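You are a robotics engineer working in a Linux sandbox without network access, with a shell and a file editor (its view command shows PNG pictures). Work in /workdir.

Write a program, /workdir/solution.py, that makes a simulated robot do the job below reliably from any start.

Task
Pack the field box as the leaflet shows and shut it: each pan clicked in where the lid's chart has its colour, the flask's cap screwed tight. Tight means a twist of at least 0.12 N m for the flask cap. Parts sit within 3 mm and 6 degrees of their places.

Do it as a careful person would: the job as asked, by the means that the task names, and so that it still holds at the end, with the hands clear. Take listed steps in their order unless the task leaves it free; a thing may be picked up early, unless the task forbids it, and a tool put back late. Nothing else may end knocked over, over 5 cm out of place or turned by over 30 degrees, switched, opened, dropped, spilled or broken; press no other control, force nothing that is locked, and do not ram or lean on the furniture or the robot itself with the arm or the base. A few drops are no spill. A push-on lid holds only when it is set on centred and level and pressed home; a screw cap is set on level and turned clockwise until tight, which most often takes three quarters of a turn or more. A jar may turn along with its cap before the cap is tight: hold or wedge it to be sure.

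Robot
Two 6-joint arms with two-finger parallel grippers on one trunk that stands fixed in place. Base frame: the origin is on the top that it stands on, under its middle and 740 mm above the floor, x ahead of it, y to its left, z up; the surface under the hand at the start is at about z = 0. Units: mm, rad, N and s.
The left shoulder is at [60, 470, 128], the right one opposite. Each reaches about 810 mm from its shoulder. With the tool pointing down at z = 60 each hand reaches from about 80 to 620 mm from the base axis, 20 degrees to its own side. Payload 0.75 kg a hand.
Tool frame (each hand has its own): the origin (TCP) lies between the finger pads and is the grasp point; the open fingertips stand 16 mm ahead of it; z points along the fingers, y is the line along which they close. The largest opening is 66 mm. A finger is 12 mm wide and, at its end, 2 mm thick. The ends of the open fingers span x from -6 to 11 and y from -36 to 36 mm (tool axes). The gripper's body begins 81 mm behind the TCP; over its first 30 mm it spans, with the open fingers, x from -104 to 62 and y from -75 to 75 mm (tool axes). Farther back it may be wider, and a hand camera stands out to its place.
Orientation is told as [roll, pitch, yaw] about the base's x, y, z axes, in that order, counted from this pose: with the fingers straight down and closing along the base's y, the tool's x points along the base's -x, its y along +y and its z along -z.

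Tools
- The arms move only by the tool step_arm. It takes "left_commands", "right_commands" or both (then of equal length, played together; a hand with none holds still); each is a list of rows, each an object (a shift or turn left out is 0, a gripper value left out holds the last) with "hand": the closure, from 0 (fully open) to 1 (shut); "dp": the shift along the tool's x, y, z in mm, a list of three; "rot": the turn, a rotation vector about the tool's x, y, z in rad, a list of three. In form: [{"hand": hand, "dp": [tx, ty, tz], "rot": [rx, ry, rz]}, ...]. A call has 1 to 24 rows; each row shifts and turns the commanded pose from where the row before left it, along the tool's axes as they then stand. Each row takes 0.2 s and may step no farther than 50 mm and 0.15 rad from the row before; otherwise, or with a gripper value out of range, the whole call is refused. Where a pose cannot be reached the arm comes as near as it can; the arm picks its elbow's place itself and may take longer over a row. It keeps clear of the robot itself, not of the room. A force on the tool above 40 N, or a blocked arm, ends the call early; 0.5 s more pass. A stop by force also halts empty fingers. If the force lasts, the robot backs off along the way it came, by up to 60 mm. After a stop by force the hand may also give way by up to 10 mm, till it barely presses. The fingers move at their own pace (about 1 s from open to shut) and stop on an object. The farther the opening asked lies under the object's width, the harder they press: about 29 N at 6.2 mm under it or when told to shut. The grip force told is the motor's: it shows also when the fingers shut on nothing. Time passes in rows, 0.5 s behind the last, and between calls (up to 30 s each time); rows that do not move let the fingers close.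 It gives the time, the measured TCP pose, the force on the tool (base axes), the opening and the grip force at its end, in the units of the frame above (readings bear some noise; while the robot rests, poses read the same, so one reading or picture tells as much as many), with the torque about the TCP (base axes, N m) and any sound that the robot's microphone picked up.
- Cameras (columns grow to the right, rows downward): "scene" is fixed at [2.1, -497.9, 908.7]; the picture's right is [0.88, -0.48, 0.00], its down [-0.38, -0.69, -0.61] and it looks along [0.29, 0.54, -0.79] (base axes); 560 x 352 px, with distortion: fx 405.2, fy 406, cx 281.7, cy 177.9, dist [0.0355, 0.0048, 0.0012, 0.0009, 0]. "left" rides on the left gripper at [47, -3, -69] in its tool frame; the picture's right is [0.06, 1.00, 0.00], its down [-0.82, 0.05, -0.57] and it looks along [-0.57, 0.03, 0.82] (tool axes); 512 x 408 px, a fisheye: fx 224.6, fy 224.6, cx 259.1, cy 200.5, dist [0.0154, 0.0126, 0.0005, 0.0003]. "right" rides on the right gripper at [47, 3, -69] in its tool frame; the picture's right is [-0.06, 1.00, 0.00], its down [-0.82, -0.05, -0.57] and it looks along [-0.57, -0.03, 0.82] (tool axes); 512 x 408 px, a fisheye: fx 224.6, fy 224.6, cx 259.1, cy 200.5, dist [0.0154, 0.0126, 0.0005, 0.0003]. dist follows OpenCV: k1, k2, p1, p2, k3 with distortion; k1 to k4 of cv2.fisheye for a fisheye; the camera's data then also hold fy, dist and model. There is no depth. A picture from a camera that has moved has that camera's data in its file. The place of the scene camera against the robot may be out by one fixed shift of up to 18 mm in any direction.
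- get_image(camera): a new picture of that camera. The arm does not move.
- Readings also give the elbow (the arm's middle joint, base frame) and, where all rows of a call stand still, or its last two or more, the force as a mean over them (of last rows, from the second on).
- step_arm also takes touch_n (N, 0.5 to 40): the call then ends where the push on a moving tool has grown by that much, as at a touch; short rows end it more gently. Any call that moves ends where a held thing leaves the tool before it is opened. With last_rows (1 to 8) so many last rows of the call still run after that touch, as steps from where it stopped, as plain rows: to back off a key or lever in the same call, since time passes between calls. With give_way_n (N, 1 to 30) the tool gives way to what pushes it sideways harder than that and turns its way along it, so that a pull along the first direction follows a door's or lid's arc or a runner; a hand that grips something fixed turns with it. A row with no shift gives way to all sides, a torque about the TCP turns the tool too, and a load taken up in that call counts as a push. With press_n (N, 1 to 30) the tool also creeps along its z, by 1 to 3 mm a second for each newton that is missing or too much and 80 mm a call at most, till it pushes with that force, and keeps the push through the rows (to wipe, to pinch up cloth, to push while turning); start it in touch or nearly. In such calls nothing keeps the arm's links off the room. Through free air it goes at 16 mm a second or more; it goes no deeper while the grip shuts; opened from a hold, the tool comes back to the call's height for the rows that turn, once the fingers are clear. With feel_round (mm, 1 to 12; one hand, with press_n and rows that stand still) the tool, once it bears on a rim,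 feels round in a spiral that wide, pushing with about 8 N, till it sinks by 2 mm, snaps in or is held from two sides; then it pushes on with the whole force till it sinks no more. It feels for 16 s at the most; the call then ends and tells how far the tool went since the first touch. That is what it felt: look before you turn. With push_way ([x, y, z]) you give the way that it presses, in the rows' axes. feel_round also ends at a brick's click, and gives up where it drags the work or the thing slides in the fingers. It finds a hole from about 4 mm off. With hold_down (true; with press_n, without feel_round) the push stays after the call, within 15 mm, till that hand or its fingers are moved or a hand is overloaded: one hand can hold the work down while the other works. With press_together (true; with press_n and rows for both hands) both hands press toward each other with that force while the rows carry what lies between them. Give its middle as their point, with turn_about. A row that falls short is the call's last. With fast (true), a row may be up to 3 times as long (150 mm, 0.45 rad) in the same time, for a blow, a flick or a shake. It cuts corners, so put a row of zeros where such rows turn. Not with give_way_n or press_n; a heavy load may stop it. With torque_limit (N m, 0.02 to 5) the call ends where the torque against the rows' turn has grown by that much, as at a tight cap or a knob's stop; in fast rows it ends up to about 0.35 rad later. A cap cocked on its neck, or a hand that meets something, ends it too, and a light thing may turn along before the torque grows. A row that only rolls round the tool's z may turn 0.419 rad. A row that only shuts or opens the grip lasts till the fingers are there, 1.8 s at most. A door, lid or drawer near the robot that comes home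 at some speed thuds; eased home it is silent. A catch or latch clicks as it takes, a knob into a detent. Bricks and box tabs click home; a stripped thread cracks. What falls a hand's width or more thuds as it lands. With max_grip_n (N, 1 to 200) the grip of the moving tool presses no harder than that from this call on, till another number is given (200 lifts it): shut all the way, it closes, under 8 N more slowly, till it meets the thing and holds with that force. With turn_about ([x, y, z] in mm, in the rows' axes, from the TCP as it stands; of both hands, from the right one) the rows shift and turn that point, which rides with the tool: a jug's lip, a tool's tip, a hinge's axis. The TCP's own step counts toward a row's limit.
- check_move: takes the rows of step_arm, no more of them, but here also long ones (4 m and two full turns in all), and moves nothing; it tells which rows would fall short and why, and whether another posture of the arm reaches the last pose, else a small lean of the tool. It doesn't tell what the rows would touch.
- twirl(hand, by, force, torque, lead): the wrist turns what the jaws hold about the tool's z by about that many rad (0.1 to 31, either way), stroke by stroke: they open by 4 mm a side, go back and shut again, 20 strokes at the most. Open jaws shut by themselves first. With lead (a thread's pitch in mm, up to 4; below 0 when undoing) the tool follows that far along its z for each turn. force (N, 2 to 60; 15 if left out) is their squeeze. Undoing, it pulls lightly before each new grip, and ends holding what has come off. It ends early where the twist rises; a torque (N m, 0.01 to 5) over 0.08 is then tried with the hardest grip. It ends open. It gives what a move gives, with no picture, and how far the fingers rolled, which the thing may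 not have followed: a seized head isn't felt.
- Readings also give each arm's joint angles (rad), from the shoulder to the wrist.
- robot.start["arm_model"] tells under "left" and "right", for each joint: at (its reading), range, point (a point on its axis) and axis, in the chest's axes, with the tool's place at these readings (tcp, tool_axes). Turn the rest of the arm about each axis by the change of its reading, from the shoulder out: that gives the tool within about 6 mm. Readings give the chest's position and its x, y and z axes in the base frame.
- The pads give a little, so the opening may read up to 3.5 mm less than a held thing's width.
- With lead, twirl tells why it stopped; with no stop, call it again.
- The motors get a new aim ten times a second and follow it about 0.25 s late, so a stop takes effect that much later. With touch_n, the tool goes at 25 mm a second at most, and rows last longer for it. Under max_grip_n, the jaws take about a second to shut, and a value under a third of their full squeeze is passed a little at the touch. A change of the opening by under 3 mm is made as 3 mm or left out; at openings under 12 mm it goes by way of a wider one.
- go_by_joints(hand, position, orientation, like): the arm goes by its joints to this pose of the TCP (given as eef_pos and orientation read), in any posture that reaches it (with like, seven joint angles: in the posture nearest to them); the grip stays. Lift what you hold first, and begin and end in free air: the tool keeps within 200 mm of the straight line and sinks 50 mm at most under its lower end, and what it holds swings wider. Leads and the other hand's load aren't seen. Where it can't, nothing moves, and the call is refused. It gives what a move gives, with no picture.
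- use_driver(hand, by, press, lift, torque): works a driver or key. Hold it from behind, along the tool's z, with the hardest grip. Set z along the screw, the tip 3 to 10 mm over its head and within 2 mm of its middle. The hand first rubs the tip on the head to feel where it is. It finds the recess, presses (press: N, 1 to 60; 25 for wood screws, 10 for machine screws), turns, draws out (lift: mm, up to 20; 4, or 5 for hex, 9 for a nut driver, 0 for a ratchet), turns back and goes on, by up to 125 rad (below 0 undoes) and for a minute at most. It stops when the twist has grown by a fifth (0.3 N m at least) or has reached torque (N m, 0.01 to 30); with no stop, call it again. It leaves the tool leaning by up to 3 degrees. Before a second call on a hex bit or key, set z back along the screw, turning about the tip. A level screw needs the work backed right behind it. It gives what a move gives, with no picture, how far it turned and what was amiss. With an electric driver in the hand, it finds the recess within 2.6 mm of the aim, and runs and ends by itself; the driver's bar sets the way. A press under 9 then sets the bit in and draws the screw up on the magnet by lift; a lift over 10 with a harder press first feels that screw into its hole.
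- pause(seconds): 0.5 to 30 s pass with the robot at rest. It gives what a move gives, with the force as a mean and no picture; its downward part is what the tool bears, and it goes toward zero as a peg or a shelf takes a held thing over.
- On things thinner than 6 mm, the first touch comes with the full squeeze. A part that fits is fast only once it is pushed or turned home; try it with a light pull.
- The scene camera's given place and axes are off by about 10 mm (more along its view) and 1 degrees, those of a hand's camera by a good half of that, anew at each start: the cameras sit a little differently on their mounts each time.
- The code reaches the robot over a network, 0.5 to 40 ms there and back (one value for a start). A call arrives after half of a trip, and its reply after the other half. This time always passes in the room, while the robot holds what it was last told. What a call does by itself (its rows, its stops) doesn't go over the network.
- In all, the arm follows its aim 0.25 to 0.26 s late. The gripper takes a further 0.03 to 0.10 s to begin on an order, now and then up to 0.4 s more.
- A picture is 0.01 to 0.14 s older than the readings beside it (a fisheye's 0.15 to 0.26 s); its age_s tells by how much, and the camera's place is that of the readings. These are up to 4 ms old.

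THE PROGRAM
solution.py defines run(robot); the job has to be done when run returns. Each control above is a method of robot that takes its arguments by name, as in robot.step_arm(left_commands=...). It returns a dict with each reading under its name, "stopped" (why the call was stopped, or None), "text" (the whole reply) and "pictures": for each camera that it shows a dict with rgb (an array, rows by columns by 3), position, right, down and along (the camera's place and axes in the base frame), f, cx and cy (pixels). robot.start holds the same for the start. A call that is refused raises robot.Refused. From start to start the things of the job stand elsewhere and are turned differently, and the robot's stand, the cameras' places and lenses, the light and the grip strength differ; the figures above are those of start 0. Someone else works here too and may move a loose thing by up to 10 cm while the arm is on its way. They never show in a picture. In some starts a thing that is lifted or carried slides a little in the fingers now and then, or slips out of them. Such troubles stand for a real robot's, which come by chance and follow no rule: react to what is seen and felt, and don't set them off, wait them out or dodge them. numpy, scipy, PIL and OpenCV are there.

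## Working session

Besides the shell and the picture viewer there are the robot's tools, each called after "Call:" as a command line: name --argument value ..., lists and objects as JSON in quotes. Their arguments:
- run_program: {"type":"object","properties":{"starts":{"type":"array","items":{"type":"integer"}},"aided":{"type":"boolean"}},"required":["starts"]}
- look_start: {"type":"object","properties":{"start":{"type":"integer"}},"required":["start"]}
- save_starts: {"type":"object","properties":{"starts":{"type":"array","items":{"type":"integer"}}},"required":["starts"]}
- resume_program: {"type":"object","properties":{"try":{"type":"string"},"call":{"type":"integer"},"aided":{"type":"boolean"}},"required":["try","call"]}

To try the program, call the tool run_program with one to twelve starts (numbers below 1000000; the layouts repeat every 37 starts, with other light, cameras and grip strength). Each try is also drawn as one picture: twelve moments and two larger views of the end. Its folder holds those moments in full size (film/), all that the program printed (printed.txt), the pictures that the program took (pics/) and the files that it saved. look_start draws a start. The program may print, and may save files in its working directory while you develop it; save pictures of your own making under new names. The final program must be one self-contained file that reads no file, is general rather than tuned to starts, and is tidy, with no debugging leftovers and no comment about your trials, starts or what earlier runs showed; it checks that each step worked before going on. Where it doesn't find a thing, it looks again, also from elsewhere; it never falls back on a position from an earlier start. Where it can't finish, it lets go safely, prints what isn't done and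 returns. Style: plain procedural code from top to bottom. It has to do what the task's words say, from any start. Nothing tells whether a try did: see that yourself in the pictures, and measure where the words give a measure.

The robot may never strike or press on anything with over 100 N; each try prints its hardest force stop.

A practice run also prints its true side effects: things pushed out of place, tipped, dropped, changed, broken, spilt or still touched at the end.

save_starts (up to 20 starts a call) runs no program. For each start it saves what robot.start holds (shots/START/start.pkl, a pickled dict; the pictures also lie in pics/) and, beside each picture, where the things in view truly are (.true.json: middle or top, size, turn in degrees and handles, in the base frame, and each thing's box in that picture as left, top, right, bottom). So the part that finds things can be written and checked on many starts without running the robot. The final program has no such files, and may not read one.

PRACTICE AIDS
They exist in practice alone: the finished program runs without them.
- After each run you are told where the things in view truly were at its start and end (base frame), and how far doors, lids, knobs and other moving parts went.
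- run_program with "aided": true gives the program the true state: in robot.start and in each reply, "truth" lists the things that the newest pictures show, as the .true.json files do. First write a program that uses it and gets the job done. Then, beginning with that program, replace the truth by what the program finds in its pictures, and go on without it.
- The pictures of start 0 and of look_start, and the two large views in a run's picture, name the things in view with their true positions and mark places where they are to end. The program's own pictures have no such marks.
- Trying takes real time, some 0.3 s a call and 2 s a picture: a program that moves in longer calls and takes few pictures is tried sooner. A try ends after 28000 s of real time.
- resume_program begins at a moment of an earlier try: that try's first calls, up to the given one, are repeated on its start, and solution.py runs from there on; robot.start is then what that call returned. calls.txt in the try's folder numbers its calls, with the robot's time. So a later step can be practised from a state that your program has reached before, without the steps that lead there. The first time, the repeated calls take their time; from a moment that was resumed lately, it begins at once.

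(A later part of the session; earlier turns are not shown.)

```bash
cd /workdir; cat src/a_parts.py src/c_plan.py
```

```text
# -------------------------------------------------------------- the things

def grid(x0, x1, y0, y1, z0=0, z1=0, spacing=1.0):
    """Points that fill a block."""
    axes = [np.linspace(a, b, int(np.ceil((b - a) / spacing)) + 1) for a, b in ((x0, x1), (y0, y1), (z0, z1))]
    return np.stack(np.meshgrid(*axes), -1).reshape(-1, 3)


def rounded_block(length, width, height, radius):
    ball = unit(grid(-1, 1, -1, 1, -1, 1, 0.7)) * radius
    corners = np.array(list(itertools.product((-1, 1), repeat=3))) * (np.array([length, width, height]) / 2 - radius)
    return (corners[:, None] + ball).reshape(-1, 3) + [0, 0, height / 2]


def rod(sections, z):
    """A round body along x, from (x, radius) sections."""
    return np.vstack([ring(0, 0, x, radius, 24)[:, [2, 0, 1]] + [0, 0, z] for x, radius in sections])


def blob(length, width, x=0.0, gap=2.0):
    """A pattern: points inside a rectangle, and points round it."""
    around = grid(-length / 2 - gap - 5, length / 2 + gap + 5, -width / 2 - gap - 5, width / 2 + gap + 5)
    around = around[(abs(around[:, :2]) > [length / 2 + gap, width / 2 + gap]).any(1)]
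    return grid(1 - length / 2, length / 2 - 1, 1 - width / 2, width / 2 - 1) + [x, 0, 0], around + [x, 0, 0]


def lines(marks):
    """Points all along the lines that marks stand for."""
    return np.vstack([marks[:, :3] + k * marks[:, 3:] for k in range(-4, 5)])


def sides(a, b, count):
    """Marks on a line and on its mirror image across the x axis."""
    mirror = np.array([1, -1, 1])
    return np.vstack([along(a, b, count), along(mirror * b, mirror * a, count)])


def rib_marks():
    """The middle lines of the ribs round the box's sockets."""
    marks = []
    edges = np.array([-112.8, -86.7, -59.7, -32.7, -5.7, 20.4])
    for near, far in ((22.6, 57.7), (-27.7, 7.4)):
        marks += [along((x, near + 3, 7), (x, far - 3, 7), 4) for x in edges]
        marks += [along((a + 3, y, 7), (b - 3, y, 7), 3) for a, b in zip(edges, edges[1:]) for y in (near, far)]
    for socket in ((42.9, 69.2, -13.4, 65.6, 8.5), (84.1, 124.4, -28.5, 3.9, 8.5),
                   (62.9, 107.1, -65.3, -43.3, 8.3), (81.1, 127.9, 18.9, 65.7, 11)):
        marks.append(outline(*socket, 8, 3))
    return np.vstack(marks)


RIBS = rib_marks()
WALL_FEET = outline(-130.3, 130.3, -70, 70, 5, 10, 4) * [1, 1, 1, -1, -1, -1]
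WELL_RIMS = np.vstack([outline(-65, 65, -25, 25, 11, 6, 3)] + [along((x, -22, 11), (x, 22, 11), 8) for x in (-22, 22)])
WELL_WALLS = np.vstack([outline(x - 18.5, x + 18.5, -22.5, 22.5, 11, 6, 3) for x in (-44, 0, 44)])
WELL_ENDS = np.vstack([along((x + 20 * s, -21 * s, 11), (x + 20 * s, 21 * s, 11), 7) for x in (-44, 0, 44) for s in (1, -1)])
TUBE_BANDS = np.vstack([along((22.3, 3, 15.7), (22.3, -3, 15.7), 4), along((13.6, -5, 13.5), (13.6, 5, 13.5), 5),
                        along((5.7, 6, 12.8), (5.7, -6, 12.8), 5), along((-27.7, -8, 6.4), (-27.7, 8, 6.4), 5)])
FLOOR, TRAY_FLOOR, LID_OPEN = 5.0, 4.0, np.radians(107.4)
TRAY_HALF = np.array([134, 124])
PAN_SOCKETS = [flat(-100.2 + 27 * i, y, PI / 2, FLOOR) for y in (40.15, -10.15) for i in range(5)]
CHART = np.array([[-88.4 + 44.2 * i, y, 27.1] for y in (-101.35, -48.75) for i in range(5)])
PATCHES = np.vstack([outline(x - 15.45, x + 15.45, y - 19.45, y + 19.45, z, 7) for x, y, z in CHART]) * [1, 1, 1, -1, -1, -1]
LID_DEPTH, REST_HEIGHT, CLEAR_OF_RIBS = 31.0, 8.5, 10.5
# The cap's height on the flask when it is set on and when it is tight, and its thread.
CAP_ON, CAP_DOWN, PITCH = 22.5, 18.0, 3.0

# A colour is a hue in degrees with the ranges of its saturation and of its brightness against white.
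BLACK, WHITE = (None, (0, 0.17), (0, 0.52)), (None, (0, 0.17), (0.7, 9))
PAINTS = {"lemon": (55, (0.3, 1), (0.7, 9)), "tangerine": (20, (0.45, 1), (0.88, 9)),
          "vermilion": (0, (0.46, 1), (0.6, 9)), "opera": (-30, (0.25, 1), (0.6, 9)),
          "mauve": (-89, (0.28, 1), (0.3, 9)), "azure": (-132, (0.35, 1), (0.4, 9)),
          "lagoon": (-177, (0.42, 1), (0.4, 9)), "leaf green": (116, (0.33, 1), (0.3, 9)),
          "earth brown": (19, (0.25, 1), (0.25, 0.88)), "black": BLACK}
TRAY_RIM = (-135, (0.15, 1), (0.15, 1.1))

# size: length, width, height.  turns: in how many ways round it is the same.
# colour, pattern, level: what it is searched by, and at what height.  trim: further colours and patterns.
# body: a convex body of that colour.  edges, ridges: lines on it.  These are fitted.
# repeats: shifts and turns by which these nearly meet themselves.
# badge: points of another colour, which tell it from its likes and the one end from the other.
# grips: (axis along which the fingers close, place along x, opening, cost).
# hold: the height of the fingertips above its bottom.  squeeze: the grip force.
# seat: its place in the box.  entry: how far above its seat it meets the box.
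PARTS = {name + " pan": dict(
    size=(32, 22, 13), turns=2, colour=colour, pattern=blob(29, 19), level=13,
    body=grid(-14.65, 14.65, -9.63, 9.63, 13, 13, 99), grips=[(0, 0, 32, 0), (1, 0, 22, 3)],
    hold=6.0, squeeze=200, seat=None, entry=3.0) for name, colour in PAINTS.items()}
PANS = list(PARTS)
PARTS.update({
    "flask": dict(
        size=(42, 42, 27), turns=4, colour=(-152, (0.25, 0.6), (0.2, 9)), pattern=blob(42, 42, gap=5), level=13,
        body=rounded_block(41.5, 41.5, 18, 2), edges=ring(0, 0, 27, 12.5, 24), grips=[(0, 0, 42, 0), (1, 0, 42, 0)],
        hold=7.5, squeeze=200, seat=flat(104.5, 42.3, 0, FLOOR), entry=6.5),
    "cap": dict(
        size=(36, 36, 11), turns=12, colour=BLACK, pattern=blob(30, 30, gap=6), level=8,
        body=np.vstack([ring(0, 0, z, 17.85, 48)[:, :3] for z in (0, 11)]), grips=[(0, 0, 36, 0)],
        hold=3.5, squeeze=200, seat=None, entry=5.0),
    "sponge": dict(
        size=(36, 28, 22), turns=2, colour=(45, (0.3, 1), (0.3, 9)), pattern=blob(36, 28, gap=6), level=13,
        body=rounded_block(35.3, 27.3, 22.5, 3), grips=[(0, 0, 36, 0), (1, 0, 28, 0)],
        hold=9.0, squeeze=8, seat=flat(104.25, -12.3, 0, FLOOR), entry=5.0),
    "tube": dict(
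        size=(72, 22, 16), turns=1, colour=(-147, (0.1, 0.5), (0.15, 0.65)), level=11,
        pattern=(grid(7, 12, -5, 5), np.vstack([grid(-26, 1, -7, 7), grid(17, 22, -5, 5)])),
        trim=[(WHITE, (grid(-25, 2, -6, 6), np.vstack([grid(7, 12, -5, 5), grid(26, 34, -3, 3)]))),
              (BLACK, (grid(26, 34, -3, 3), grid(-25, 2, -6, 6)))],
        edges=np.vstack([TUBE_BANDS, sides((35, 5.6, 9), (24, 5.6, 9), 4), sides((0, 9.1, 8), (-27, 10.3, 5), 8)]),
        edges_on_dark=np.vstack([TUBE_BANDS, sides((14.5, 7.7, 8), (21.5, 7.7, 8), 4),
                                 sides((-27, 10.3, 4.3), (5, 8.4, 7), 8)]),
        grips=[(1, -3, 18, 0), (1, 12, 17, 1), (1, 29, 11, 4)],
        hold=5.5, squeeze=12, seat=flat(56.05, 26.1, PI / 2, FLOOR), entry=6.5),
    "brush": dict(
        size=(135, 11, 11), turns=1, colour=(1, (0.35, 1), (0.2, 9)), pattern=blob(104, 10, -15.5), level=14,
        body=rod([(-67.5, 3.3), (-65.5, 5.3), (33, 5.45), (35, 4)], 5.5),
        edges=along((35, -2.5, 10.5), (35, 2.5, 10.5), 4), repeats=[(-32.5, 0, PI)],
        badge=(grid(38, 46, -2.5, 2.5, 8, 8), (47, (0.3, 1), (0.1, 9))),
        grips=[(1, 0, 11, 0), (1, -50, 11, 1), (1, 12, 11, 0.3)],
        hold=1.5, squeeze=200, seat=flat(-45.4, -52.4, 0, 10), entry=6.0),
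    "eraser": dict(
        size=(40, 18, 16), turns=2, colour=(4, (0.18, 0.45), (0.4, 9)), pattern=blob(40, 18, gap=5), level=10,
        body=rounded_block(40, 18, 16, 1.5), grips=[(0, 0, 40, 0), (1, 0, 18, 0)],
        hold=7.0, squeeze=15, seat=flat(85, -54.3, 0, FLOOR), entry=5.0),
    "insert": dict(
        size=(162, 52, 11), turns=2, colour=None, pattern=(lines(WELL_RIMS), lines(WELL_WALLS)), level=11,
        ridges=sides((-63, 25, 11), (63, 25, 11), 14), edges=WELL_ENDS,
        repeats=[(44, 0, 0), (-44, 0, 0)], badge=(grid(-60, 60, -18, 18, 5, 5, 6), WHITE),
        grips=[(1, 0, 52, 0), (1, 22, 52, 0.5), (1, -22, 52, 0.5)],
        hold=3.0, squeeze=200, seat=flat(-46.2, 14.6, 0, FLOOR + 13), entry=14.0),
})


def solid(name, T, x0, x1, y0, y1, z0, z1):
    low, high = np.array([x0, y0, z0], float), np.array([x1, y1, z1], float)
    return name, T @ pose(t=(low + high) / 2), (high - low) / 2


def part_solids(name, T, grown=0.0):
    x, y, z = np.array(PARTS[name]["size"]) / [2, 2, 1] + grown
    if name == "flask":
        return [solid(name, T, -x, x, -y, y, 0, z - 9), solid(name, T, -14, 14, -14, 14, 0, z)]
    return [solid(name, T, -x, x, -y, y, 0, z)]


def lid_pose(angle):
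    """The lid's frame: on the hinge, with y and z as the box has them when it is shut."""
    return box_pose() @ pose(rot_x(-angle), (0, 74.5, 13))


def lid_solids():
    T = lid_pose(W["lid"])
    return [solid("lid", T, *block) for block in (
        (-133, 133, -147, 0, 28, 31), (-133, 133, -148, -144, 0, 31), (-133, 133, -4, -1, 0, 31),
        (-133, -130, -147, 0, 0, 31), (130, 133, -147, 0, 0, 31), (-20, 20, -155, -147, 2, 14))]


def place_of(name):
    """Where a part was last seen. Parts in the box are kept in the box's frame."""
    return box_pose() @ W["boxed"][name] if name in W["boxed"] else W["loose"].get(name)


def mark_missing(name, near):
    """Notes that a part is no longer where it was, and where to look for it first."""
    W["loose"].pop(name, None)
    W["boxed"].pop(name, None)
    W["hints"][name] = np.array(near[:2])


def same_way_round(name, T, like):
    """Of the poses in which a part looks the same, the one turned most like another."""
    turns = PARTS[name]["turns"]
    return min((T @ flat(0, 0, 2 * PI * k / turns) for k in range(turns)),
               key=lambda X: abs(wrap(yaw_of(X) - yaw_of(like))))


def levelled(T):
    return flat(*T[:2, 3], yaw_of(T), T[2, 3])


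def furniture():
    """The table and what stands round the work."""
    here, (x, y) = np.eye(4), TRAY_HALF
    solids = [solid("table", here, -500, 900, -900, 900, -50, 0), solid("pole", here, -60, 60, -60, 60, 0, 900)]
    for base in (flat(*shoulder_of(hand)[:2], k * PI / 4) for hand in HANDS for k in range(4)):
        solids += [solid("base", base, -102, 102, -42, 42, 0, 70), solid("base", base, -74, 74, -31, 31, 0, 190)]
    for T in W["trays"]:
        solids += [solid("tray", T, *block, 0, 12) for block in (
            (-x, x, -y, 7 - y), (-x, x, y - 7, y), (-x, 7 - x, -y, y), (x - 7, x, -y, y))]
    if W["trays"]:
        corners = apply(max(W["trays"], key=lambda T: T[1, 3]), grid(-x, x, -y, y, spacing=999))
        near, far = corners.min(0), corners.max(0)
        solids += [solid("leaflet", pose(rot_y(0.52), (far[0] + 16, near[1], 0)), 0, 300, -440, 115, -50, 320),
                   solid("wall", here, -500, 900, far[1] + 90, 900, 0, 900)]
    if W["rests"] is not None:
        solids += [solid("rests", W["rests"], k - 5, k + 5, -13, 13, -REST_HEIGHT, 5) for k in (-30, 30)]
    return solids


def support(point):
    """The height of the table, tray or box at a point."""
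    if W["lid"] is not None and (abs(apply(inv(box_pose()), point)[:2]) < [130, 70]).all():
        return FLOOR
    return TRAY_FLOOR * any((abs(apply(inv(T), point)[:2]) < TRAY_HALF).all() for T in W["trays"])


# ---------------------------------------------------------------- planning

OPEN_WIDTH, PAD_MIDDLE, REACH, RELAY_COST = 66.0, 3.5, 599.0, 7.0
EXITS = np.vstack([[0, 0, 35], ring(0, 0, 30, 30, 8)[:, :3], ring(0, 0, 20, 55, 8)[:, :3]])


def shell(x0, x1, y0, y1, z0, z1, spacing=14):
    points = grid(x0, x1, y0, y1, z0, z1, spacing)
    return points[(np.isclose(points, [x0, y0, z0]) | np.isclose(points, [x1, y1, z1])).any(1)]


HAND_BODY = np.vstack([shell(-20, 20, -76, 76, -113, -88), shell(38, 62, -16, 16, -108, -80),
                       shell(-116, -58, -21, 21, -155, -108), shell(-58, 25, -30, 30, -150, -113, 20),
                       shell(-35, 35, -35, 35, -240, -150, 24)])
FINGER_SPAN = grid(-35, 35, -63, 63, -53, -53, 18)


@functools.lru_cache(maxsize=64)
def hand_points(opening):
    """Points on the fingers and the gripper's body, in the frame of the fingertips."""
    points = [HAND_BODY]
    for h in (0, 3, 7, 12, 18, 25, 33, 42, 52, 63, 75):
        k = min(h, 63)
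        rim = grid(-1 - 0.4 * k, 9.5 + 0.35 * k, opening / 2 + 0.09 * k, opening / 2 + 2 + 0.43 * k, -h, -h, 5 + h / 4)
        points += [rim, rim * [1, -1, 1]]
    return np.vstack(points)


def obstacles(skip=()):
    """All that an arm has to keep clear of, but for the things named."""
    solids, box = furniture(), box_pose()
    if W["lid"] is not None:
        solids += [(name, T, half + 3) for name, T, half in lid_solids()]
        solids += [solid("floor", box, -133, 133, -73, 73, 0, 7)]
        solids += [solid("box", box, *block) for block in (
            (-133, 133, -73, -70, 0, 13), (-133, 133, 70, 78, 0, 15), (-133, -130, -73, 73, 0, 13),
            (130, 133, -73, 73, 0, 13), (25, 31, 11.5, 17.5, 0, 31), (-123.5, -117.5, 11.5, 17.5, 0, 31),
            (25, 28, -61, -44, 0, 17), (-119, -116, -61, -44, 0, 17),
            (-20.5, -14.5, -61.5, -43.5, 0, 16), (-76.5, -70.5, -61.5, -43.5, 0, 16))]
    for name in [*W["loose"], *W["boxed"]]:
        solids += part_solids(name, place_of(name))
    return [s for s in solids if s[0] not in skip]


def distances(cloud, solids):
    """How near each point is to a solid, up to 40 mm."""
    least = np.full(len(cloud), 40.0)
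    low, high = cloud.min(0), cloud.max(0)
    for _, T, half in solids:
        extent = abs(T[:3, :3]) @ half + 40
        if (T[:3, 3] + extent > low).all() and (T[:3, 3] - extent < high).all():
            outside = abs((cloud - T[:3, 3]) @ T[:3, :3]) - half
            least = np.minimum(least, norm(np.maximum(outside, 0), axis=1) + np.minimum(outside.max(1), 0))
    return least


def room_at_base(hand, T):
    """How far the hand is outside the zone that the robot keeps clear round the arm's own base."""
    fingers, wrist = apply(T, FINGER_SPAN), apply(T, [0, 0, -150])
    out = [norm((points - shoulder_of(hand))[..., :2], axis=-1) for points in (fingers, wrist)]
    return min((out[0] - 103 + 0.3 * np.maximum(0, fingers[:, 2] - 70)).min(), out[1] - 150)


def clearances(hand, angles, points, solids):
    """For each set of joint angles, how near the points on the hand and the forearm come to a solid."""
    rooms = []
    for q in angles:
        elbow, wrist, T = arm_points(shoulder_of(hand), q)
        cloud = np.vstack([apply(T, points), np.linspace(elbow, wrist, 12) - [0, 0, 28]])
        low = cloud[:, 2] < T[2, 3] + 45
        rooms.append(min(room_at_base(hand, T),
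                         *(distances(half, solids).min() for half in (cloud[low], cloud[~low]) if len(half))))
    return np.array(rooms)


def stretch(hand, T):
    return norm(apply(T, [0, 0, -WRIST_TO_TCP - TCP_TO_TIP]) - shoulder_of(hand))


def within_limits(hand, q):
    return np.clip(q, JOINT_LOW + offsets(hand), JOINT_HIGH + offsets(hand))


def within_reach(hand, T):
    q = joints_for(hand, T)
    return stretch(hand, T) < REACH and (q == within_limits(hand, q)).all()


def part_points(name):
    x, y, z = np.array(PARTS[name]["size"]) / [2, 2, 1]
    return shell(-x, x, -y, y, 0, z, 11)


def rise_of(name):
    """How far the hand goes straight up from a part's place before it may go sideways."""
    part = PARTS[name]
    return max(part["entry"] + 8, part["size"][2] - part["hold"] + 5)


def way_out(hand, start, points, solids, room=6):
    """How awkward it is to get from a tight pose to a roomy one, and that pose."""
    best = (np.inf, None)
    for shift in EXITS:
        way = [shifted(start, share * shift) for share in (0.3, 0.65, 1)]
        if within_reach(hand, way[-1]):
            rooms = clearances(hand, [joints_for(hand, P) for P in way], points, solids)
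            lack = max(0, *([min(room, 6), 10, 18] - rooms))
            if rooms.min() > min(0, room):
                best = min(best, (lack ** 2 / 30 + norm(shift[:2]) / 200, way[-1]), key=first)
            if lack == 0:
                break
    return best


def way_in(hand, name, T, G, opening, solids):
    """How awkward it is to come down to a part at T with the grip G, and the roomy pose to come from."""
    poses = [raised(T @ G, share * rise_of(name)) for share in (0.05, 0.5, 1)]
    if not all(within_reach(hand, P) for P in poses):
        return np.inf, None
    points = hand_points(opening)
    room = clearances(hand, [joints_for(hand, P) for P in poses], points, solids).min()
    if room < 0.5:
        return np.inf, None
    cost, gate = way_out(hand, poses[-1], np.vstack([points, apply(inv(G), part_points(name))]), solids, room)
    return cost + max(0, 6 - room) ** 2 / 8 + (max(0, stretch(hand, poses[0]) - 560) / 22) ** 2, gate


@functools.lru_cache(maxsize=None)
def grips_of(name):
    """The ways to hold a part, the plainest first: (cost, pose of the fingertips in the part's frame, width)."""
    part, grips = PARTS[name], []
    for (axis, place, across, cost), lean, roll, lift in itertools.product(
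            part["grips"], np.radians([0, 10, -10, 20, -20, 30, -30, 37, -37]), np.radians([0, 15, -15, 30, -30]), (0, 3)):
        height = part["hold"] + lift + 4 * abs(np.sin(lean)) + abs(np.sin(roll)) * (across / 2 - 2)
        cost += (lean / 0.25) ** 2 + (roll / 0.15) ** 2 + lift
        if (roll == 0 or across < 20 and abs(lean) < 0.4) and (name != "brush" or roll == lift == 0):
            for yaw in np.arange(0, 2 * PI, PI / 6 if name == "cap" else PI) + (1 - axis) * PI / 2:
                G = pose(rot_z(yaw) @ DOWN @ rot_x(roll) @ rot_y(lean), (place, 0, height))
                grips.append((cost, G @ pose(t=(-PAD_MIDDLE, 0, 0)), across))
    return sorted(grips, key=first)


def seats_of(name):
    """The poses in the box's frame in which a part is rightly packed."""
    turns = PARTS[name]["turns"]
    return [W["seats"][name] @ flat(0, 0, 2 * PI * k / turns) for k in range(turns)]


def round_part(name):
    """The obstacles to taking or putting a part: all but itself and what it lies on."""
    under = {"brush": ["rests"], "cap": ["flask"] if "flask" in W["boxed"] else []}
    return obstacles([name, "table", "floor"] + under.get(name, []))


def wrist_cost(hand, a, b):
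    return 0.15 * abs(joints_for(hand, a)[5] - joints_for(hand, b)[5])


def best_seat(hand, name, G, across, start, solids):
    """The cost and the seat of the best way to pack a part that is held with the grip G."""
    return min(((way_in(hand, name, box_pose() @ seat, G, across + 5, solids)[0]
                 + wrist_cost(hand, start, box_pose() @ seat @ G), seat) for seat in seats_of(name)), key=first)


def free_spots(name):
    """Poses in which a part can be laid down in the open, those between the arms first."""
    solids, points = obstacles((name, "table")), part_points(name)
    spots = sorted(grid(90, 450, -390, 390, spacing=30),
                   key=lambda p: max(norm(p[:2] - SHOULDER[hand][:2]) for hand in HANDS) + max(0, 160 - p[0]))
    for spot in spots:
        for yaw in np.arange(0, 2 * PI / min(2, PARTS[name]["turns"]), PI / 4):
            T = flat(*spot[:2], yaw, support(spot))
            if distances(apply(T, points), solids).min() > 14:
                yield T


def plan_move(name):
    """The hand, grip and width to take a part with, and whether it has to be laid down on the way.

    Returns them with the spot to lay it on, or with None if it can go straight to its seat.
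    """
    T, solids = place_of(name), round_part(name)
    takes, puts, direct = [], [], (np.inf,)
    for hand in HANDS:
        for index, (cost, G, across) in enumerate(grips_of(name)):
            if cost < direct[0]:
                take = cost + W["failed"].get((name, hand, index), 0) + way_in(hand, name, T, G, across + 9, solids)[0]
                put = best_seat(hand, name, G, across, T @ G, solids)[0] if cost < 7 else np.inf
                takes.append((take, hand, index, G, across))
                puts.append((cost + put, hand, index, G, across))
                direct = min(direct, (take + put, hand, index, G, across, None), key=first)
    takes, puts = (sorted((way for way in ways if way[0] < np.inf), key=first)[:6] for ways in (takes, puts))
    best = direct
    if takes and puts:
        least = takes[0][0] + puts[0][0] + RELAY_COST
        for spot in itertools.islice(free_spots(name), 160):
            if best[0] < least + 1.5:
                break
            lay, lift = (min(((way[0] + way_in(way[1], name, spot, way[3], way[4] + 9, solids)[0], *way[1:])
                              for way in ways), key=first) for ways in (takes, puts))
            best = min(best, (lay[0] + lift[0] + RELAY_COST, *lay[1:], spot), key=first)
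    note("plan", name, best[0], direct[0], best[1:3], to_vector(best[3]) if best[0] < np.inf else None, best[-1] if best[-1] is None or best[0] == np.inf else best[-1][:3, 3])  #dev
    if best[0] == np.inf:
        raise Trouble("no arm can take the %s to its place" % name)
    return best[1:]


def between(hand, a, b, stride):
    """Joint angles evenly spaced from a to b, with the hand's places about `stride` apart."""
    way = max(norm(pose_at(hand, a)[:3, 3] - pose_at(hand, b)[:3, 3]), abs(b - a)[[0, 3, 4, 5]].max() * 320,
              abs(b - a)[[1, 2]].max() * 150)
    return list(np.linspace(a, b, int(way / stride) + 2)[1:])


def at_height(hand, q, height):
    """The joint angles with the fingertips raised to a height, drawn in if that is out of reach."""
    T = pose_at(hand, q)
    T = raised(T, max(0, height - T[2, 3]))
    inward = unit((shoulder_of(hand) - T[:3, 3]) * [1, 1, 0])
    while stretch(hand, T) > REACH - 4:
        T = shifted(T, 3 * inward)
    raised_angles = joints_for(hand, T)
    raised_angles[5] = q[5] + wrap(raised_angles[5] - q[5])
    return within_limits(hand, raised_angles)


def find_path(hand, start, goal, points, solids):
    """Joint angles that lead from start to goal clear of the solids, as low as they can, or None."""
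    def room_on(stops):
        path = [q for a, b in zip(stops, stops[1:]) for q in between(hand, a, b, 20)]
        places = np.array([pose_at(hand, q)[:3, 3] for q in path])
        wanted = np.minimum(20, np.min([room + 0.08 * norm(places - pose_at(hand, q)[:3, 3], axis=1) - 1.5
                                        for q, room in zip((start, goal), ends)], 0))
        return (clearances(hand, path, points, solids) - wanted).min()

    ends = np.minimum(20, clearances(hand, [start, goal], points, solids))
    routes = [[start, goal]]
    for height in (55, 80, 120, 165, 200, 240):
        a, b = at_height(hand, start, height), at_height(hand, goal, height)
        routes += [[start, a, b, goal], [start, a, np.r_[b[:5], a[5]], b, goal], [start, a, np.r_[a[:5], b[5]], b, goal]]
    generator = np.random.default_rng(0)
    for _ in range(60):
        a, b = (at_height(hand, q, generator.uniform(100, 260)) for q in (start, goal))
        a, b = (within_limits(hand, q + generator.normal(size=6) * [0.1, 0.1, 0.1, 0, 0.1, 0.4]) for q in (a, b))
        routes.append([start, a, b, goal])
    best = (-np.inf, None)
    for stops in routes:
        best = max(best, (room_on(stops), stops), key=first)
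        if best[0] >= 0:
            break
    note("path", [r is best[1] for r in routes].index(True), best[0], ends)  #dev
    if best[0] < -12:
        return None
    return [q for a, b in zip(best[1], best[1][1:]) if abs(a - b).max() > 1e-3 for q in between(hand, a, b, 40) + [b]]
```

```bash
cd /workdir; cat src/f_handle.py src/h_job.py
```

```text
# ------------------------------------------------------- taking and putting

def look_for(view, name):
    """Looks for a part in a picture from close above it, and notes its pose. Returns whether it is seen."""
    T, part = place_of(name), PARTS[name]
    for reach, least in ((35, 0.6), (130, 0.75)):
        plan = map_of(view, T[:3, 3], reach + part["size"][0] / 2, T[2, 3] + part["level"])
        quality, found = find_part(view, plan, name)
        note("seen", name, quality, None if found is None else (found[:3, 3] - T[:3, 3], tilt_of(found) * 57.3), truth(name))  #dev
        if quality > least:
            W["loose"][name] = same_way_round(name, found, T)
            return True
    return False


def close_in(hand, name, G):
    """Measures a part's pose anew from the hand that is to take it, once more if a finger hides it."""
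    T, view = place_of(name), look(hand)
    if look_for(view, name):
        return
    if in_sight(view, camera_in(view), apply(T, part_points(name))).mean() < 0.7:
        move_to(hand, raised(T @ G, rise_of(name) + 3))
        if look_for(look(hand), name):
            return
    W["wrong"].setdefault(name, []).append(T[:2, 3])
    mark_missing(name, T[:3, 3])
    raise Trouble("the %s is not where it was" % name)


def grasp(hand, name, G, across):
    """Takes a part and lifts it clear. Returns False if it has to be planned for anew."""
    call_on(hand)
    set_fingers(hand, across + 12, max_grip_n=PARTS[name]["squeeze"])
    travel(hand, way_in(hand, name, place_of(name), G, across + 9, round_part(name))[1])
    close_in(hand, name, G)
    T = place_of(name)
    gate = way_in(hand, name, T, G, across + 9, round_part(name))[1]
    above = raised(T @ G, rise_of(name))
    if (gate is None or min(norm((P - tips(hand))[:3, 3]) for P in (gate, above)) > 45
            or norm(miss_of(tips(hand), above, (0, 0, 0))[3:]) > 0.5):
        return False
    settle(hand, above, 1.5)
    settle(hand, T @ G, 1.5, tries=2, headroom=0)
    if norm((tips(hand) - T @ G)[:3, 3]) > 4.5:
        raise Trouble("the fingers did not get round the %s" % name)
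    set_fingers(hand, 0)
    note("closed", opening_of(hand), W["reply"][hand + "_gripper_force"])  #dev
    if not across - (12 if name == "sponge" else 5) < opening_of(hand) < across + 3:
        set_fingers(hand, across + 12)
        mark_missing(name, T[:3, 3])
        raise Trouble("the fingers did not close on the %s as they should" % name)
    H = inv(G)
    H[2, 3] = (inv(tips(hand)) @ T)[2, 3]
    W[hand].update(held=(name, H), anchor=None, across=across)
    del W["loose"][name]
    back_off(hand, rise_of(name), round_part(name))
    return True


def see_held(hand, view):
    """Measures how the held part sits in the fingers, where it may have slid.

    Each fit starts from the first one in this hold, or from the first since it slid far.
    """
    name, H = W[hand]["held"]
    anchor = H if W[hand]["anchor"] is None else W[hand]["anchor"]
    pitch = 0.005 if name in ("brush", "tube") else 0.03
    T, share = fit_part(view, name, tips_in(view) @ anchor, [3, 0.8, 1.5, 0.02, pitch, 0.03], (4, 2, 1), True, 0.1)
    if share < 0.6:
        for shift in ((0, 0, 0), (-7, 0, 0), (7, 0, 0), (0, 0, 6)):
            other = fit_part(view, name, tips_in(view) @ shifted(H, shift), [6, 0.8, 5, 0.02, 0.25, 0.04], (6, 3, 1.5), True)
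            if other[1] > share + 0.1:
                (T, share), W[hand]["anchor"] = other, None
    note("held", share, to_vector(inv(H) @ inv(tips_in(view)) @ T) * DEG)  #dev
    if share < 0.35:
        raise Trouble("the %s cannot be made out in the fingers" % name)
    W[hand]["held"] = (name, inv(tips_in(view)) @ T)
    if W[hand]["anchor"] is None:
        W[hand]["anchor"] = W[hand]["held"][1]


def let_go(hand):
    """Opens the fingers a little. Returns the pose of the part that they held."""
    H = W[hand]["held"][1]
    W[hand]["held"] = None
    set_fingers(hand, W[hand]["across"] + 5)
    return tips(hand) @ H


def go_to_spot(hand, spots):
    """Carries the held part to over the first of the spots that the hand gets to with ease, and returns that."""
    name, H = W[hand]["held"]
    solids, ways = round_part(name), []
    for spot in itertools.chain(spots, [None]):
        if spot is not None:
            ways.append((*way_in(hand, name, spot, inv(H), W[hand]["across"] + 9, solids), spot))
        ways.sort(key=first)
        while ways and ways[0][0] < (np.inf if spot is None else 1):
            _, gate, spot_found = ways.pop(0)
            if path_to(hand, gate) is not None:
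                travel(hand, gate)
                return spot_found
    raise Trouble("there is no room to lay the %s down" % name)


def lay_down(hand, spots):
    """Lays the held part down on one of the spots."""
    name, spot = W[hand]["held"][0], go_to_spot(hand, spots)
    with contextlib.suppress(Trouble):
        see_held(hand, look(hand))
    H = W[hand]["held"][1]
    settle(hand, raised(spot @ inv(H), 7), 3, H[:3, 3], 1)
    lower(hand, raised(spot @ inv(H), -2), H[:3, 3])
    relax(hand)
    T = let_go(hand)
    W["loose"][name] = flat(*T[:2, 3], yaw_of(T), spot[2, 3])
    W["wrong"].pop(name, None)
    back_off(hand, rise_of(name), round_part(name))


def box_shift(before):
    """How far any corner of the box has moved since it had this x, y and yaw."""
    change = W["state"][18:] - before
    return norm(change[:2]) + 150 * abs(wrap(change[2]))


def box_stayed(hand):
    """Looks whether the box is still where it was, if it is in sight, and finds it again if it is not."""
    view, before = look(hand), W["state"][18:]
    if count_of(box_features(view)) >= 45 and find_box(view) is None:
        locate_box(hand)
    return box_shift(before) < 10


def sight(hand):
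    """Looks at the held part and the box. Returns the box's pose as this arm sees it, or None."""
    view = look(hand)
    see_held(hand, view)
    return find_box(view)


def seat_for(hand):
    """The seat for the held part, and the pose to come down to it from."""
    (name, H), across = W[hand]["held"], W[hand]["across"]
    cost, seat = best_seat(hand, name, inv(H), across, tips(hand), round_part(name))
    if cost == np.inf:
        raise Trouble("the %s cannot be put in as it is held" % name)
    return seat, way_in(hand, name, box_pose() @ seat, inv(H), across + 5, round_part(name))[1]


def bring(hand):
    """Carries the held part to just over its seat, with an eye on the box. Returns the seat."""
    for _ in range(4):
        travel(hand, seat_for(hand)[1], 125)
        if not box_stayed(hand):
            continue
        seat, gate = seat_for(hand)
        travel(hand, gate)
        before = W["state"][18:]
        box = sight(hand)
        if box is None:
            locate_box(hand)
        elif box_shift(before) < 10:
            name, H = W[hand]["held"]
            move_to(hand, raised(box @ seat @ inv(H), rise_of(name)))
            settle(hand, raised(box @ seat @ inv(H), PARTS[name]["entry"] + 4), 1.2, H[:3, 3], 3)
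            return seat
    raise Trouble("the box was not where it was expected")


def aim_at(hand, seat):
    """From a new picture, the pose that puts the held part on a seat, and the part's foot in the hand."""
    before = W["state"][18:]
    box = sight(hand)
    if box is None or box_shift(before) > 15:
        raise Trouble("the box was lost from sight")
    name, H = W[hand]["held"]
    note("hover", to_vector(inv(box @ seat) @ tips(hand) @ H) * DEG, (inv(H))[:3, 3], truth(name))  #dev
    return box @ seat @ inv(H), H[:3, 3]


def snapped(since):
    """Whether something has snapped in since so many sounds were heard, and has not popped out again."""
    sounds = [sound for sound in W["sounds"][since:] if any(word in sound for word in ("snap", "click", "pop"))]
    return bool(sounds) and sounds[-1].rfind("pop") < max(sounds[-1].rfind("snap"), sounds[-1].rfind("click"))


def press_home(hand, point, most):
    """Pushes down harder and harder, until something snaps in or gives way. Returns whether it snapped."""
    since, start, stance = len(W["sounds"]), tips(hand), joints(hand)
    for _ in range(10):
        lack = most - force_on(hand)[2]
        if lack < 1 or miss_of(tips(hand), start, point)[2] < -3.5:
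            break
        stopped = bear(hand, np.clip(lack, 4, 10), point, stance)
        note("  press", miss_of(tips(hand), start, point) * DEG, force_on(hand))  #dev
        if stopped or snapped(since):
            break
    relax(hand)
    return snapped(since)


def set_down(hand, seat):
    """Lowers the held part into its seat; a pan is pressed as hard as the grip holds it."""
    name, since = W[hand]["held"][0], len(W["sounds"])
    entry = PARTS[name]["entry"]
    for shift in ((0, 0), (0, 0), (0.8, 0.6), (-0.8, -0.6), (0.8, -0.6), (-0.8, 0.6), (0, 0)):
        goal, point = aim_at(hand, seat @ flat(*shift, 0))
        height = max(1, CLEAR_OF_RIBS - seat[2, 3] - inv(W[hand]["held"][1])[2, 3])
        settle(hand, raised(goal, entry + 2), 0.7, point)
        lower(hand, raised(goal, height), point)
        if name not in PANS:
            relax(hand)
        elif snapped(since) or press_home(hand, point, 27):
            return
        for tolerance in (1.2, 1.5, 2.2) if name in ("tube", "brush") else (1.6 if name in PANS else 2.2,):
            goal, point = aim_at(hand, seat)
            miss = miss_of(tips(hand), goal, point)
            if miss[2] > max(2.5, entry / 2):
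                break
            if norm(miss[:2]) < tolerance and abs(miss[5]) < (0.02 * tolerance if name == "tube" else 0.07):
                return
            if name in ("tube", "brush") and tolerance < 2:
                settle(hand, raised(goal, height + 0.5), 0.6, point, 3, 0)
        move_to(hand, raised(tips(hand), entry + 4 - miss[2]), learn=0)
    raise Trouble("the %s does not go into its place" % name)


def push_pan(hand, name, T):
    """Presses a pan that stands in its socket at T home with the shut fingertips."""
    top = pose(tips(hand)[:3, :3], apply(T, [0, 0, PARTS[name]["size"][2]])) @ pose(t=(-PAD_MIDDLE, 0, 0))
    move_to(hand, raised(top, 6), learn=0)
    set_fingers(hand, 0)
    settle(hand, raised(top, 4), 1.5, tries=2)
    lower(hand, raised(top, -4))
    press_home(hand, (PAD_MIDDLE, 0, 0), 38)


def sits(name, view, box, tolerance):
    """Whether a picture shows a packed part in its place, or None if it does not show that clearly."""
    seat = same_way_round(name, W["seats"][name], W["boxed"][name])
    T, share = fit_part(view, name, box @ seat, [2, 2, 1, 0.02, 0.02, 0.1], (4, 2, 1))
    miss = to_vector(inv(box @ seat) @ T)
    note("after", name, share, miss * DEG, truth(name))  #dev
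    if share < 0.4 or norm(miss[:2]) > tolerance or abs(miss[5]) > 0.03 * tolerance:
        return False if share > 0.8 else None
    W["boxed"][name] = seat @ flat(*miss[:2], miss[5])
    return True


def check_seat(name, view, box, tolerance):
    """Whether a part is in its place, by this picture or a second one. If it is not, it counts as loose again."""
    seated = sits(name, view, box, tolerance)
    if seated is None:
        hand = nearest_hand(place_of(name)[:2, 3])
        set_fingers(hand, OPEN_WIDTH)
        seated = sits(name, *view_box(hand, *W["boxed"][name][:2, 3] * [1, 0.5] - [0, 25]), 3.0)
    if not seated:
        W["loose"][name] = box_pose() @ W["boxed"].pop(name)
        W["fallen"].add(name)
    return bool(seated)


def put_in(hand):
    """Sets the held part into its seat, lets go and backs off. Returns whether it sits there."""
    name, since = W[hand]["held"][0], len(W["sounds"])
    seat = bring(hand)
    set_down(hand, seat)
    T = let_go(hand)
    W["loose"][name] = box_pose() @ seat
    W["wrong"].pop(name, None)
    if name in PANS and not snapped(since):
        push_pan(hand, name, T)
    back_off(hand, max(6, T[2, 3] + PARTS[name]["hold"] + rise_of(name) - tips(hand)[2, 3]), round_part(name))
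    set_fingers(hand, W[hand]["across"] + 12)
    if name in PANS and not snapped(since):
        raise Trouble("the %s did not click in" % name)
    del W["loose"][name]
    W["boxed"][name] = seat
    view = look(hand)
    box = find_box(view)
    if box is None:
        view, box = view_box(hand, seat[0, 3], min(seat[1, 3], -20))
    if name in PANS: T, share = fit_part(view, name, box @ seat, [2, 2, 1, 0.02, 0.02, 0.1], (4, 2, 1)); note("after", name, share, to_vector(inv(box @ seat) @ T) * DEG, truth(name))  #dev
    return name in PANS or check_seat(name, view, box, 2.5)


# ----------------------------------------------------------------- the job

def regroup():
    """After a trouble: takes the hands out of tight places, and lays down what they hold."""
    for hand in HANDS:
        held = W[hand]["held"]
        if not held and opening_of(hand) > 5:
            set_fingers(hand, opening_of(hand) + 8 * (W["reply"][hand + "_gripper_force"] > 3))
        if tips(hand)[2, 3] < 40:
            back_off(hand, 15, obstacles(["table", "floor"]))
        if held:
            lay_down(hand, itertools.islice(free_spots(held[0]), 400))


def attempt(what, action, tries):
    """Repeats an action until it has worked, and sorts things out after each trouble."""
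    troubled = False
    for _ in range(tries):
        try:
            if troubled:
                regroup()
                troubled = False
            if action():
                return True
        except Trouble as trouble:
            print("%s: %s" % (what, trouble))
            note("TROUBLE", what, trouble)  #dev
            troubled = True
    with contextlib.suppress(Trouble):
        regroup()
    return False


def move_part(name):
    """Takes a part one step nearer to its seat. Returns whether it sits there."""
    if place_of(name) is None:
        search_for(name)
    hand, index, G, across, spot = plan_move(name)
    try:
        if not grasp(hand, name, G, across):
            return False
        if spot is not None:
            lay_down(hand, itertools.chain([spot], itertools.islice(free_spots(name), 160)))
            return False
        return put_in(hand)
    except Trouble:
        W["failed"][name, hand, index] = W["failed"].get((name, hand, index), 0) + 1.5
        raise


def begin(robot):
    W.clear()
    W.update(robot=robot, reply=robot.start, state=np.zeros(21),
             spread=np.diag(np.r_[ARM_SPREAD, ARM_SPREAD, 1, 1, 1] ** 2), lid=None, trays=[], rests=None,
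             seats={name: part["seat"] for name, part in PARTS.items()},
             boxed={}, loose={}, hints={}, wrong={}, fallen=set(), failed={}, sounds=[])
    for hand in HANDS:
        W[hand] = {"aim": read_pose(hand, robot.start), "sag": np.zeros(6), "play": PLAY, "held": None, "across": 0}


def pack(name):
    """Puts a part into its place, unless it is there. Returns whether it is."""
    return name in W["boxed"] or attempt(name, lambda: move_part(name), 10)


def look_over():
    """Checks that the parts which merely lie in their places are still there."""
    hand = nearest_hand(apply(box_pose(), [60, 0, 0])[:2])
    set_fingers(hand, OPEN_WIDTH)
    view, box = view_box(hand, 40, -30)
    for name in [name for name in W["boxed"] if name not in PANS + ["cap"]]:
        check_seat(name, view, box, 3.0)
    return True


def pack_box():
    """The leaflet's steps. Returns those that are not done."""
    undone = []
    names = W["chart"] + ["flask", "cap", "sponge", "tube", "brush", "eraser", "insert"]
    for name in names:
        note("=====", name)  #dev
        if name != "cap":
            pack(name)
        elif "flask" in W["boxed"]:
            W["seats"]["cap"] = raised(W["boxed"]["flask"], CAP_ON)
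            if not (pack(name) and attempt(name, screw_cap, 3)):
                undone.append("screwing the cap tight")
    note("=====", "lid")  #dev
    packed = list(W["boxed"])
    attempt("box", look_over, 2)
    undone += ["packing the " + name for name in names if not (name in packed and pack(name))]
    if undone or not attempt("lid", shut_lid, 3) or W["lid"] > 0:
        undone.append("shutting the lid")
    return undone


def run(robot):
    begin(robot)
    undone = pack_box() if attempt("looking round", survey, 3) else ["the whole job"]
    for hand in HANDS:
        with contextlib.suppress(Trouble):
            park(hand)
    print("Not done: " + ", ".join(undone) if undone else "The box is packed and shut.")
```

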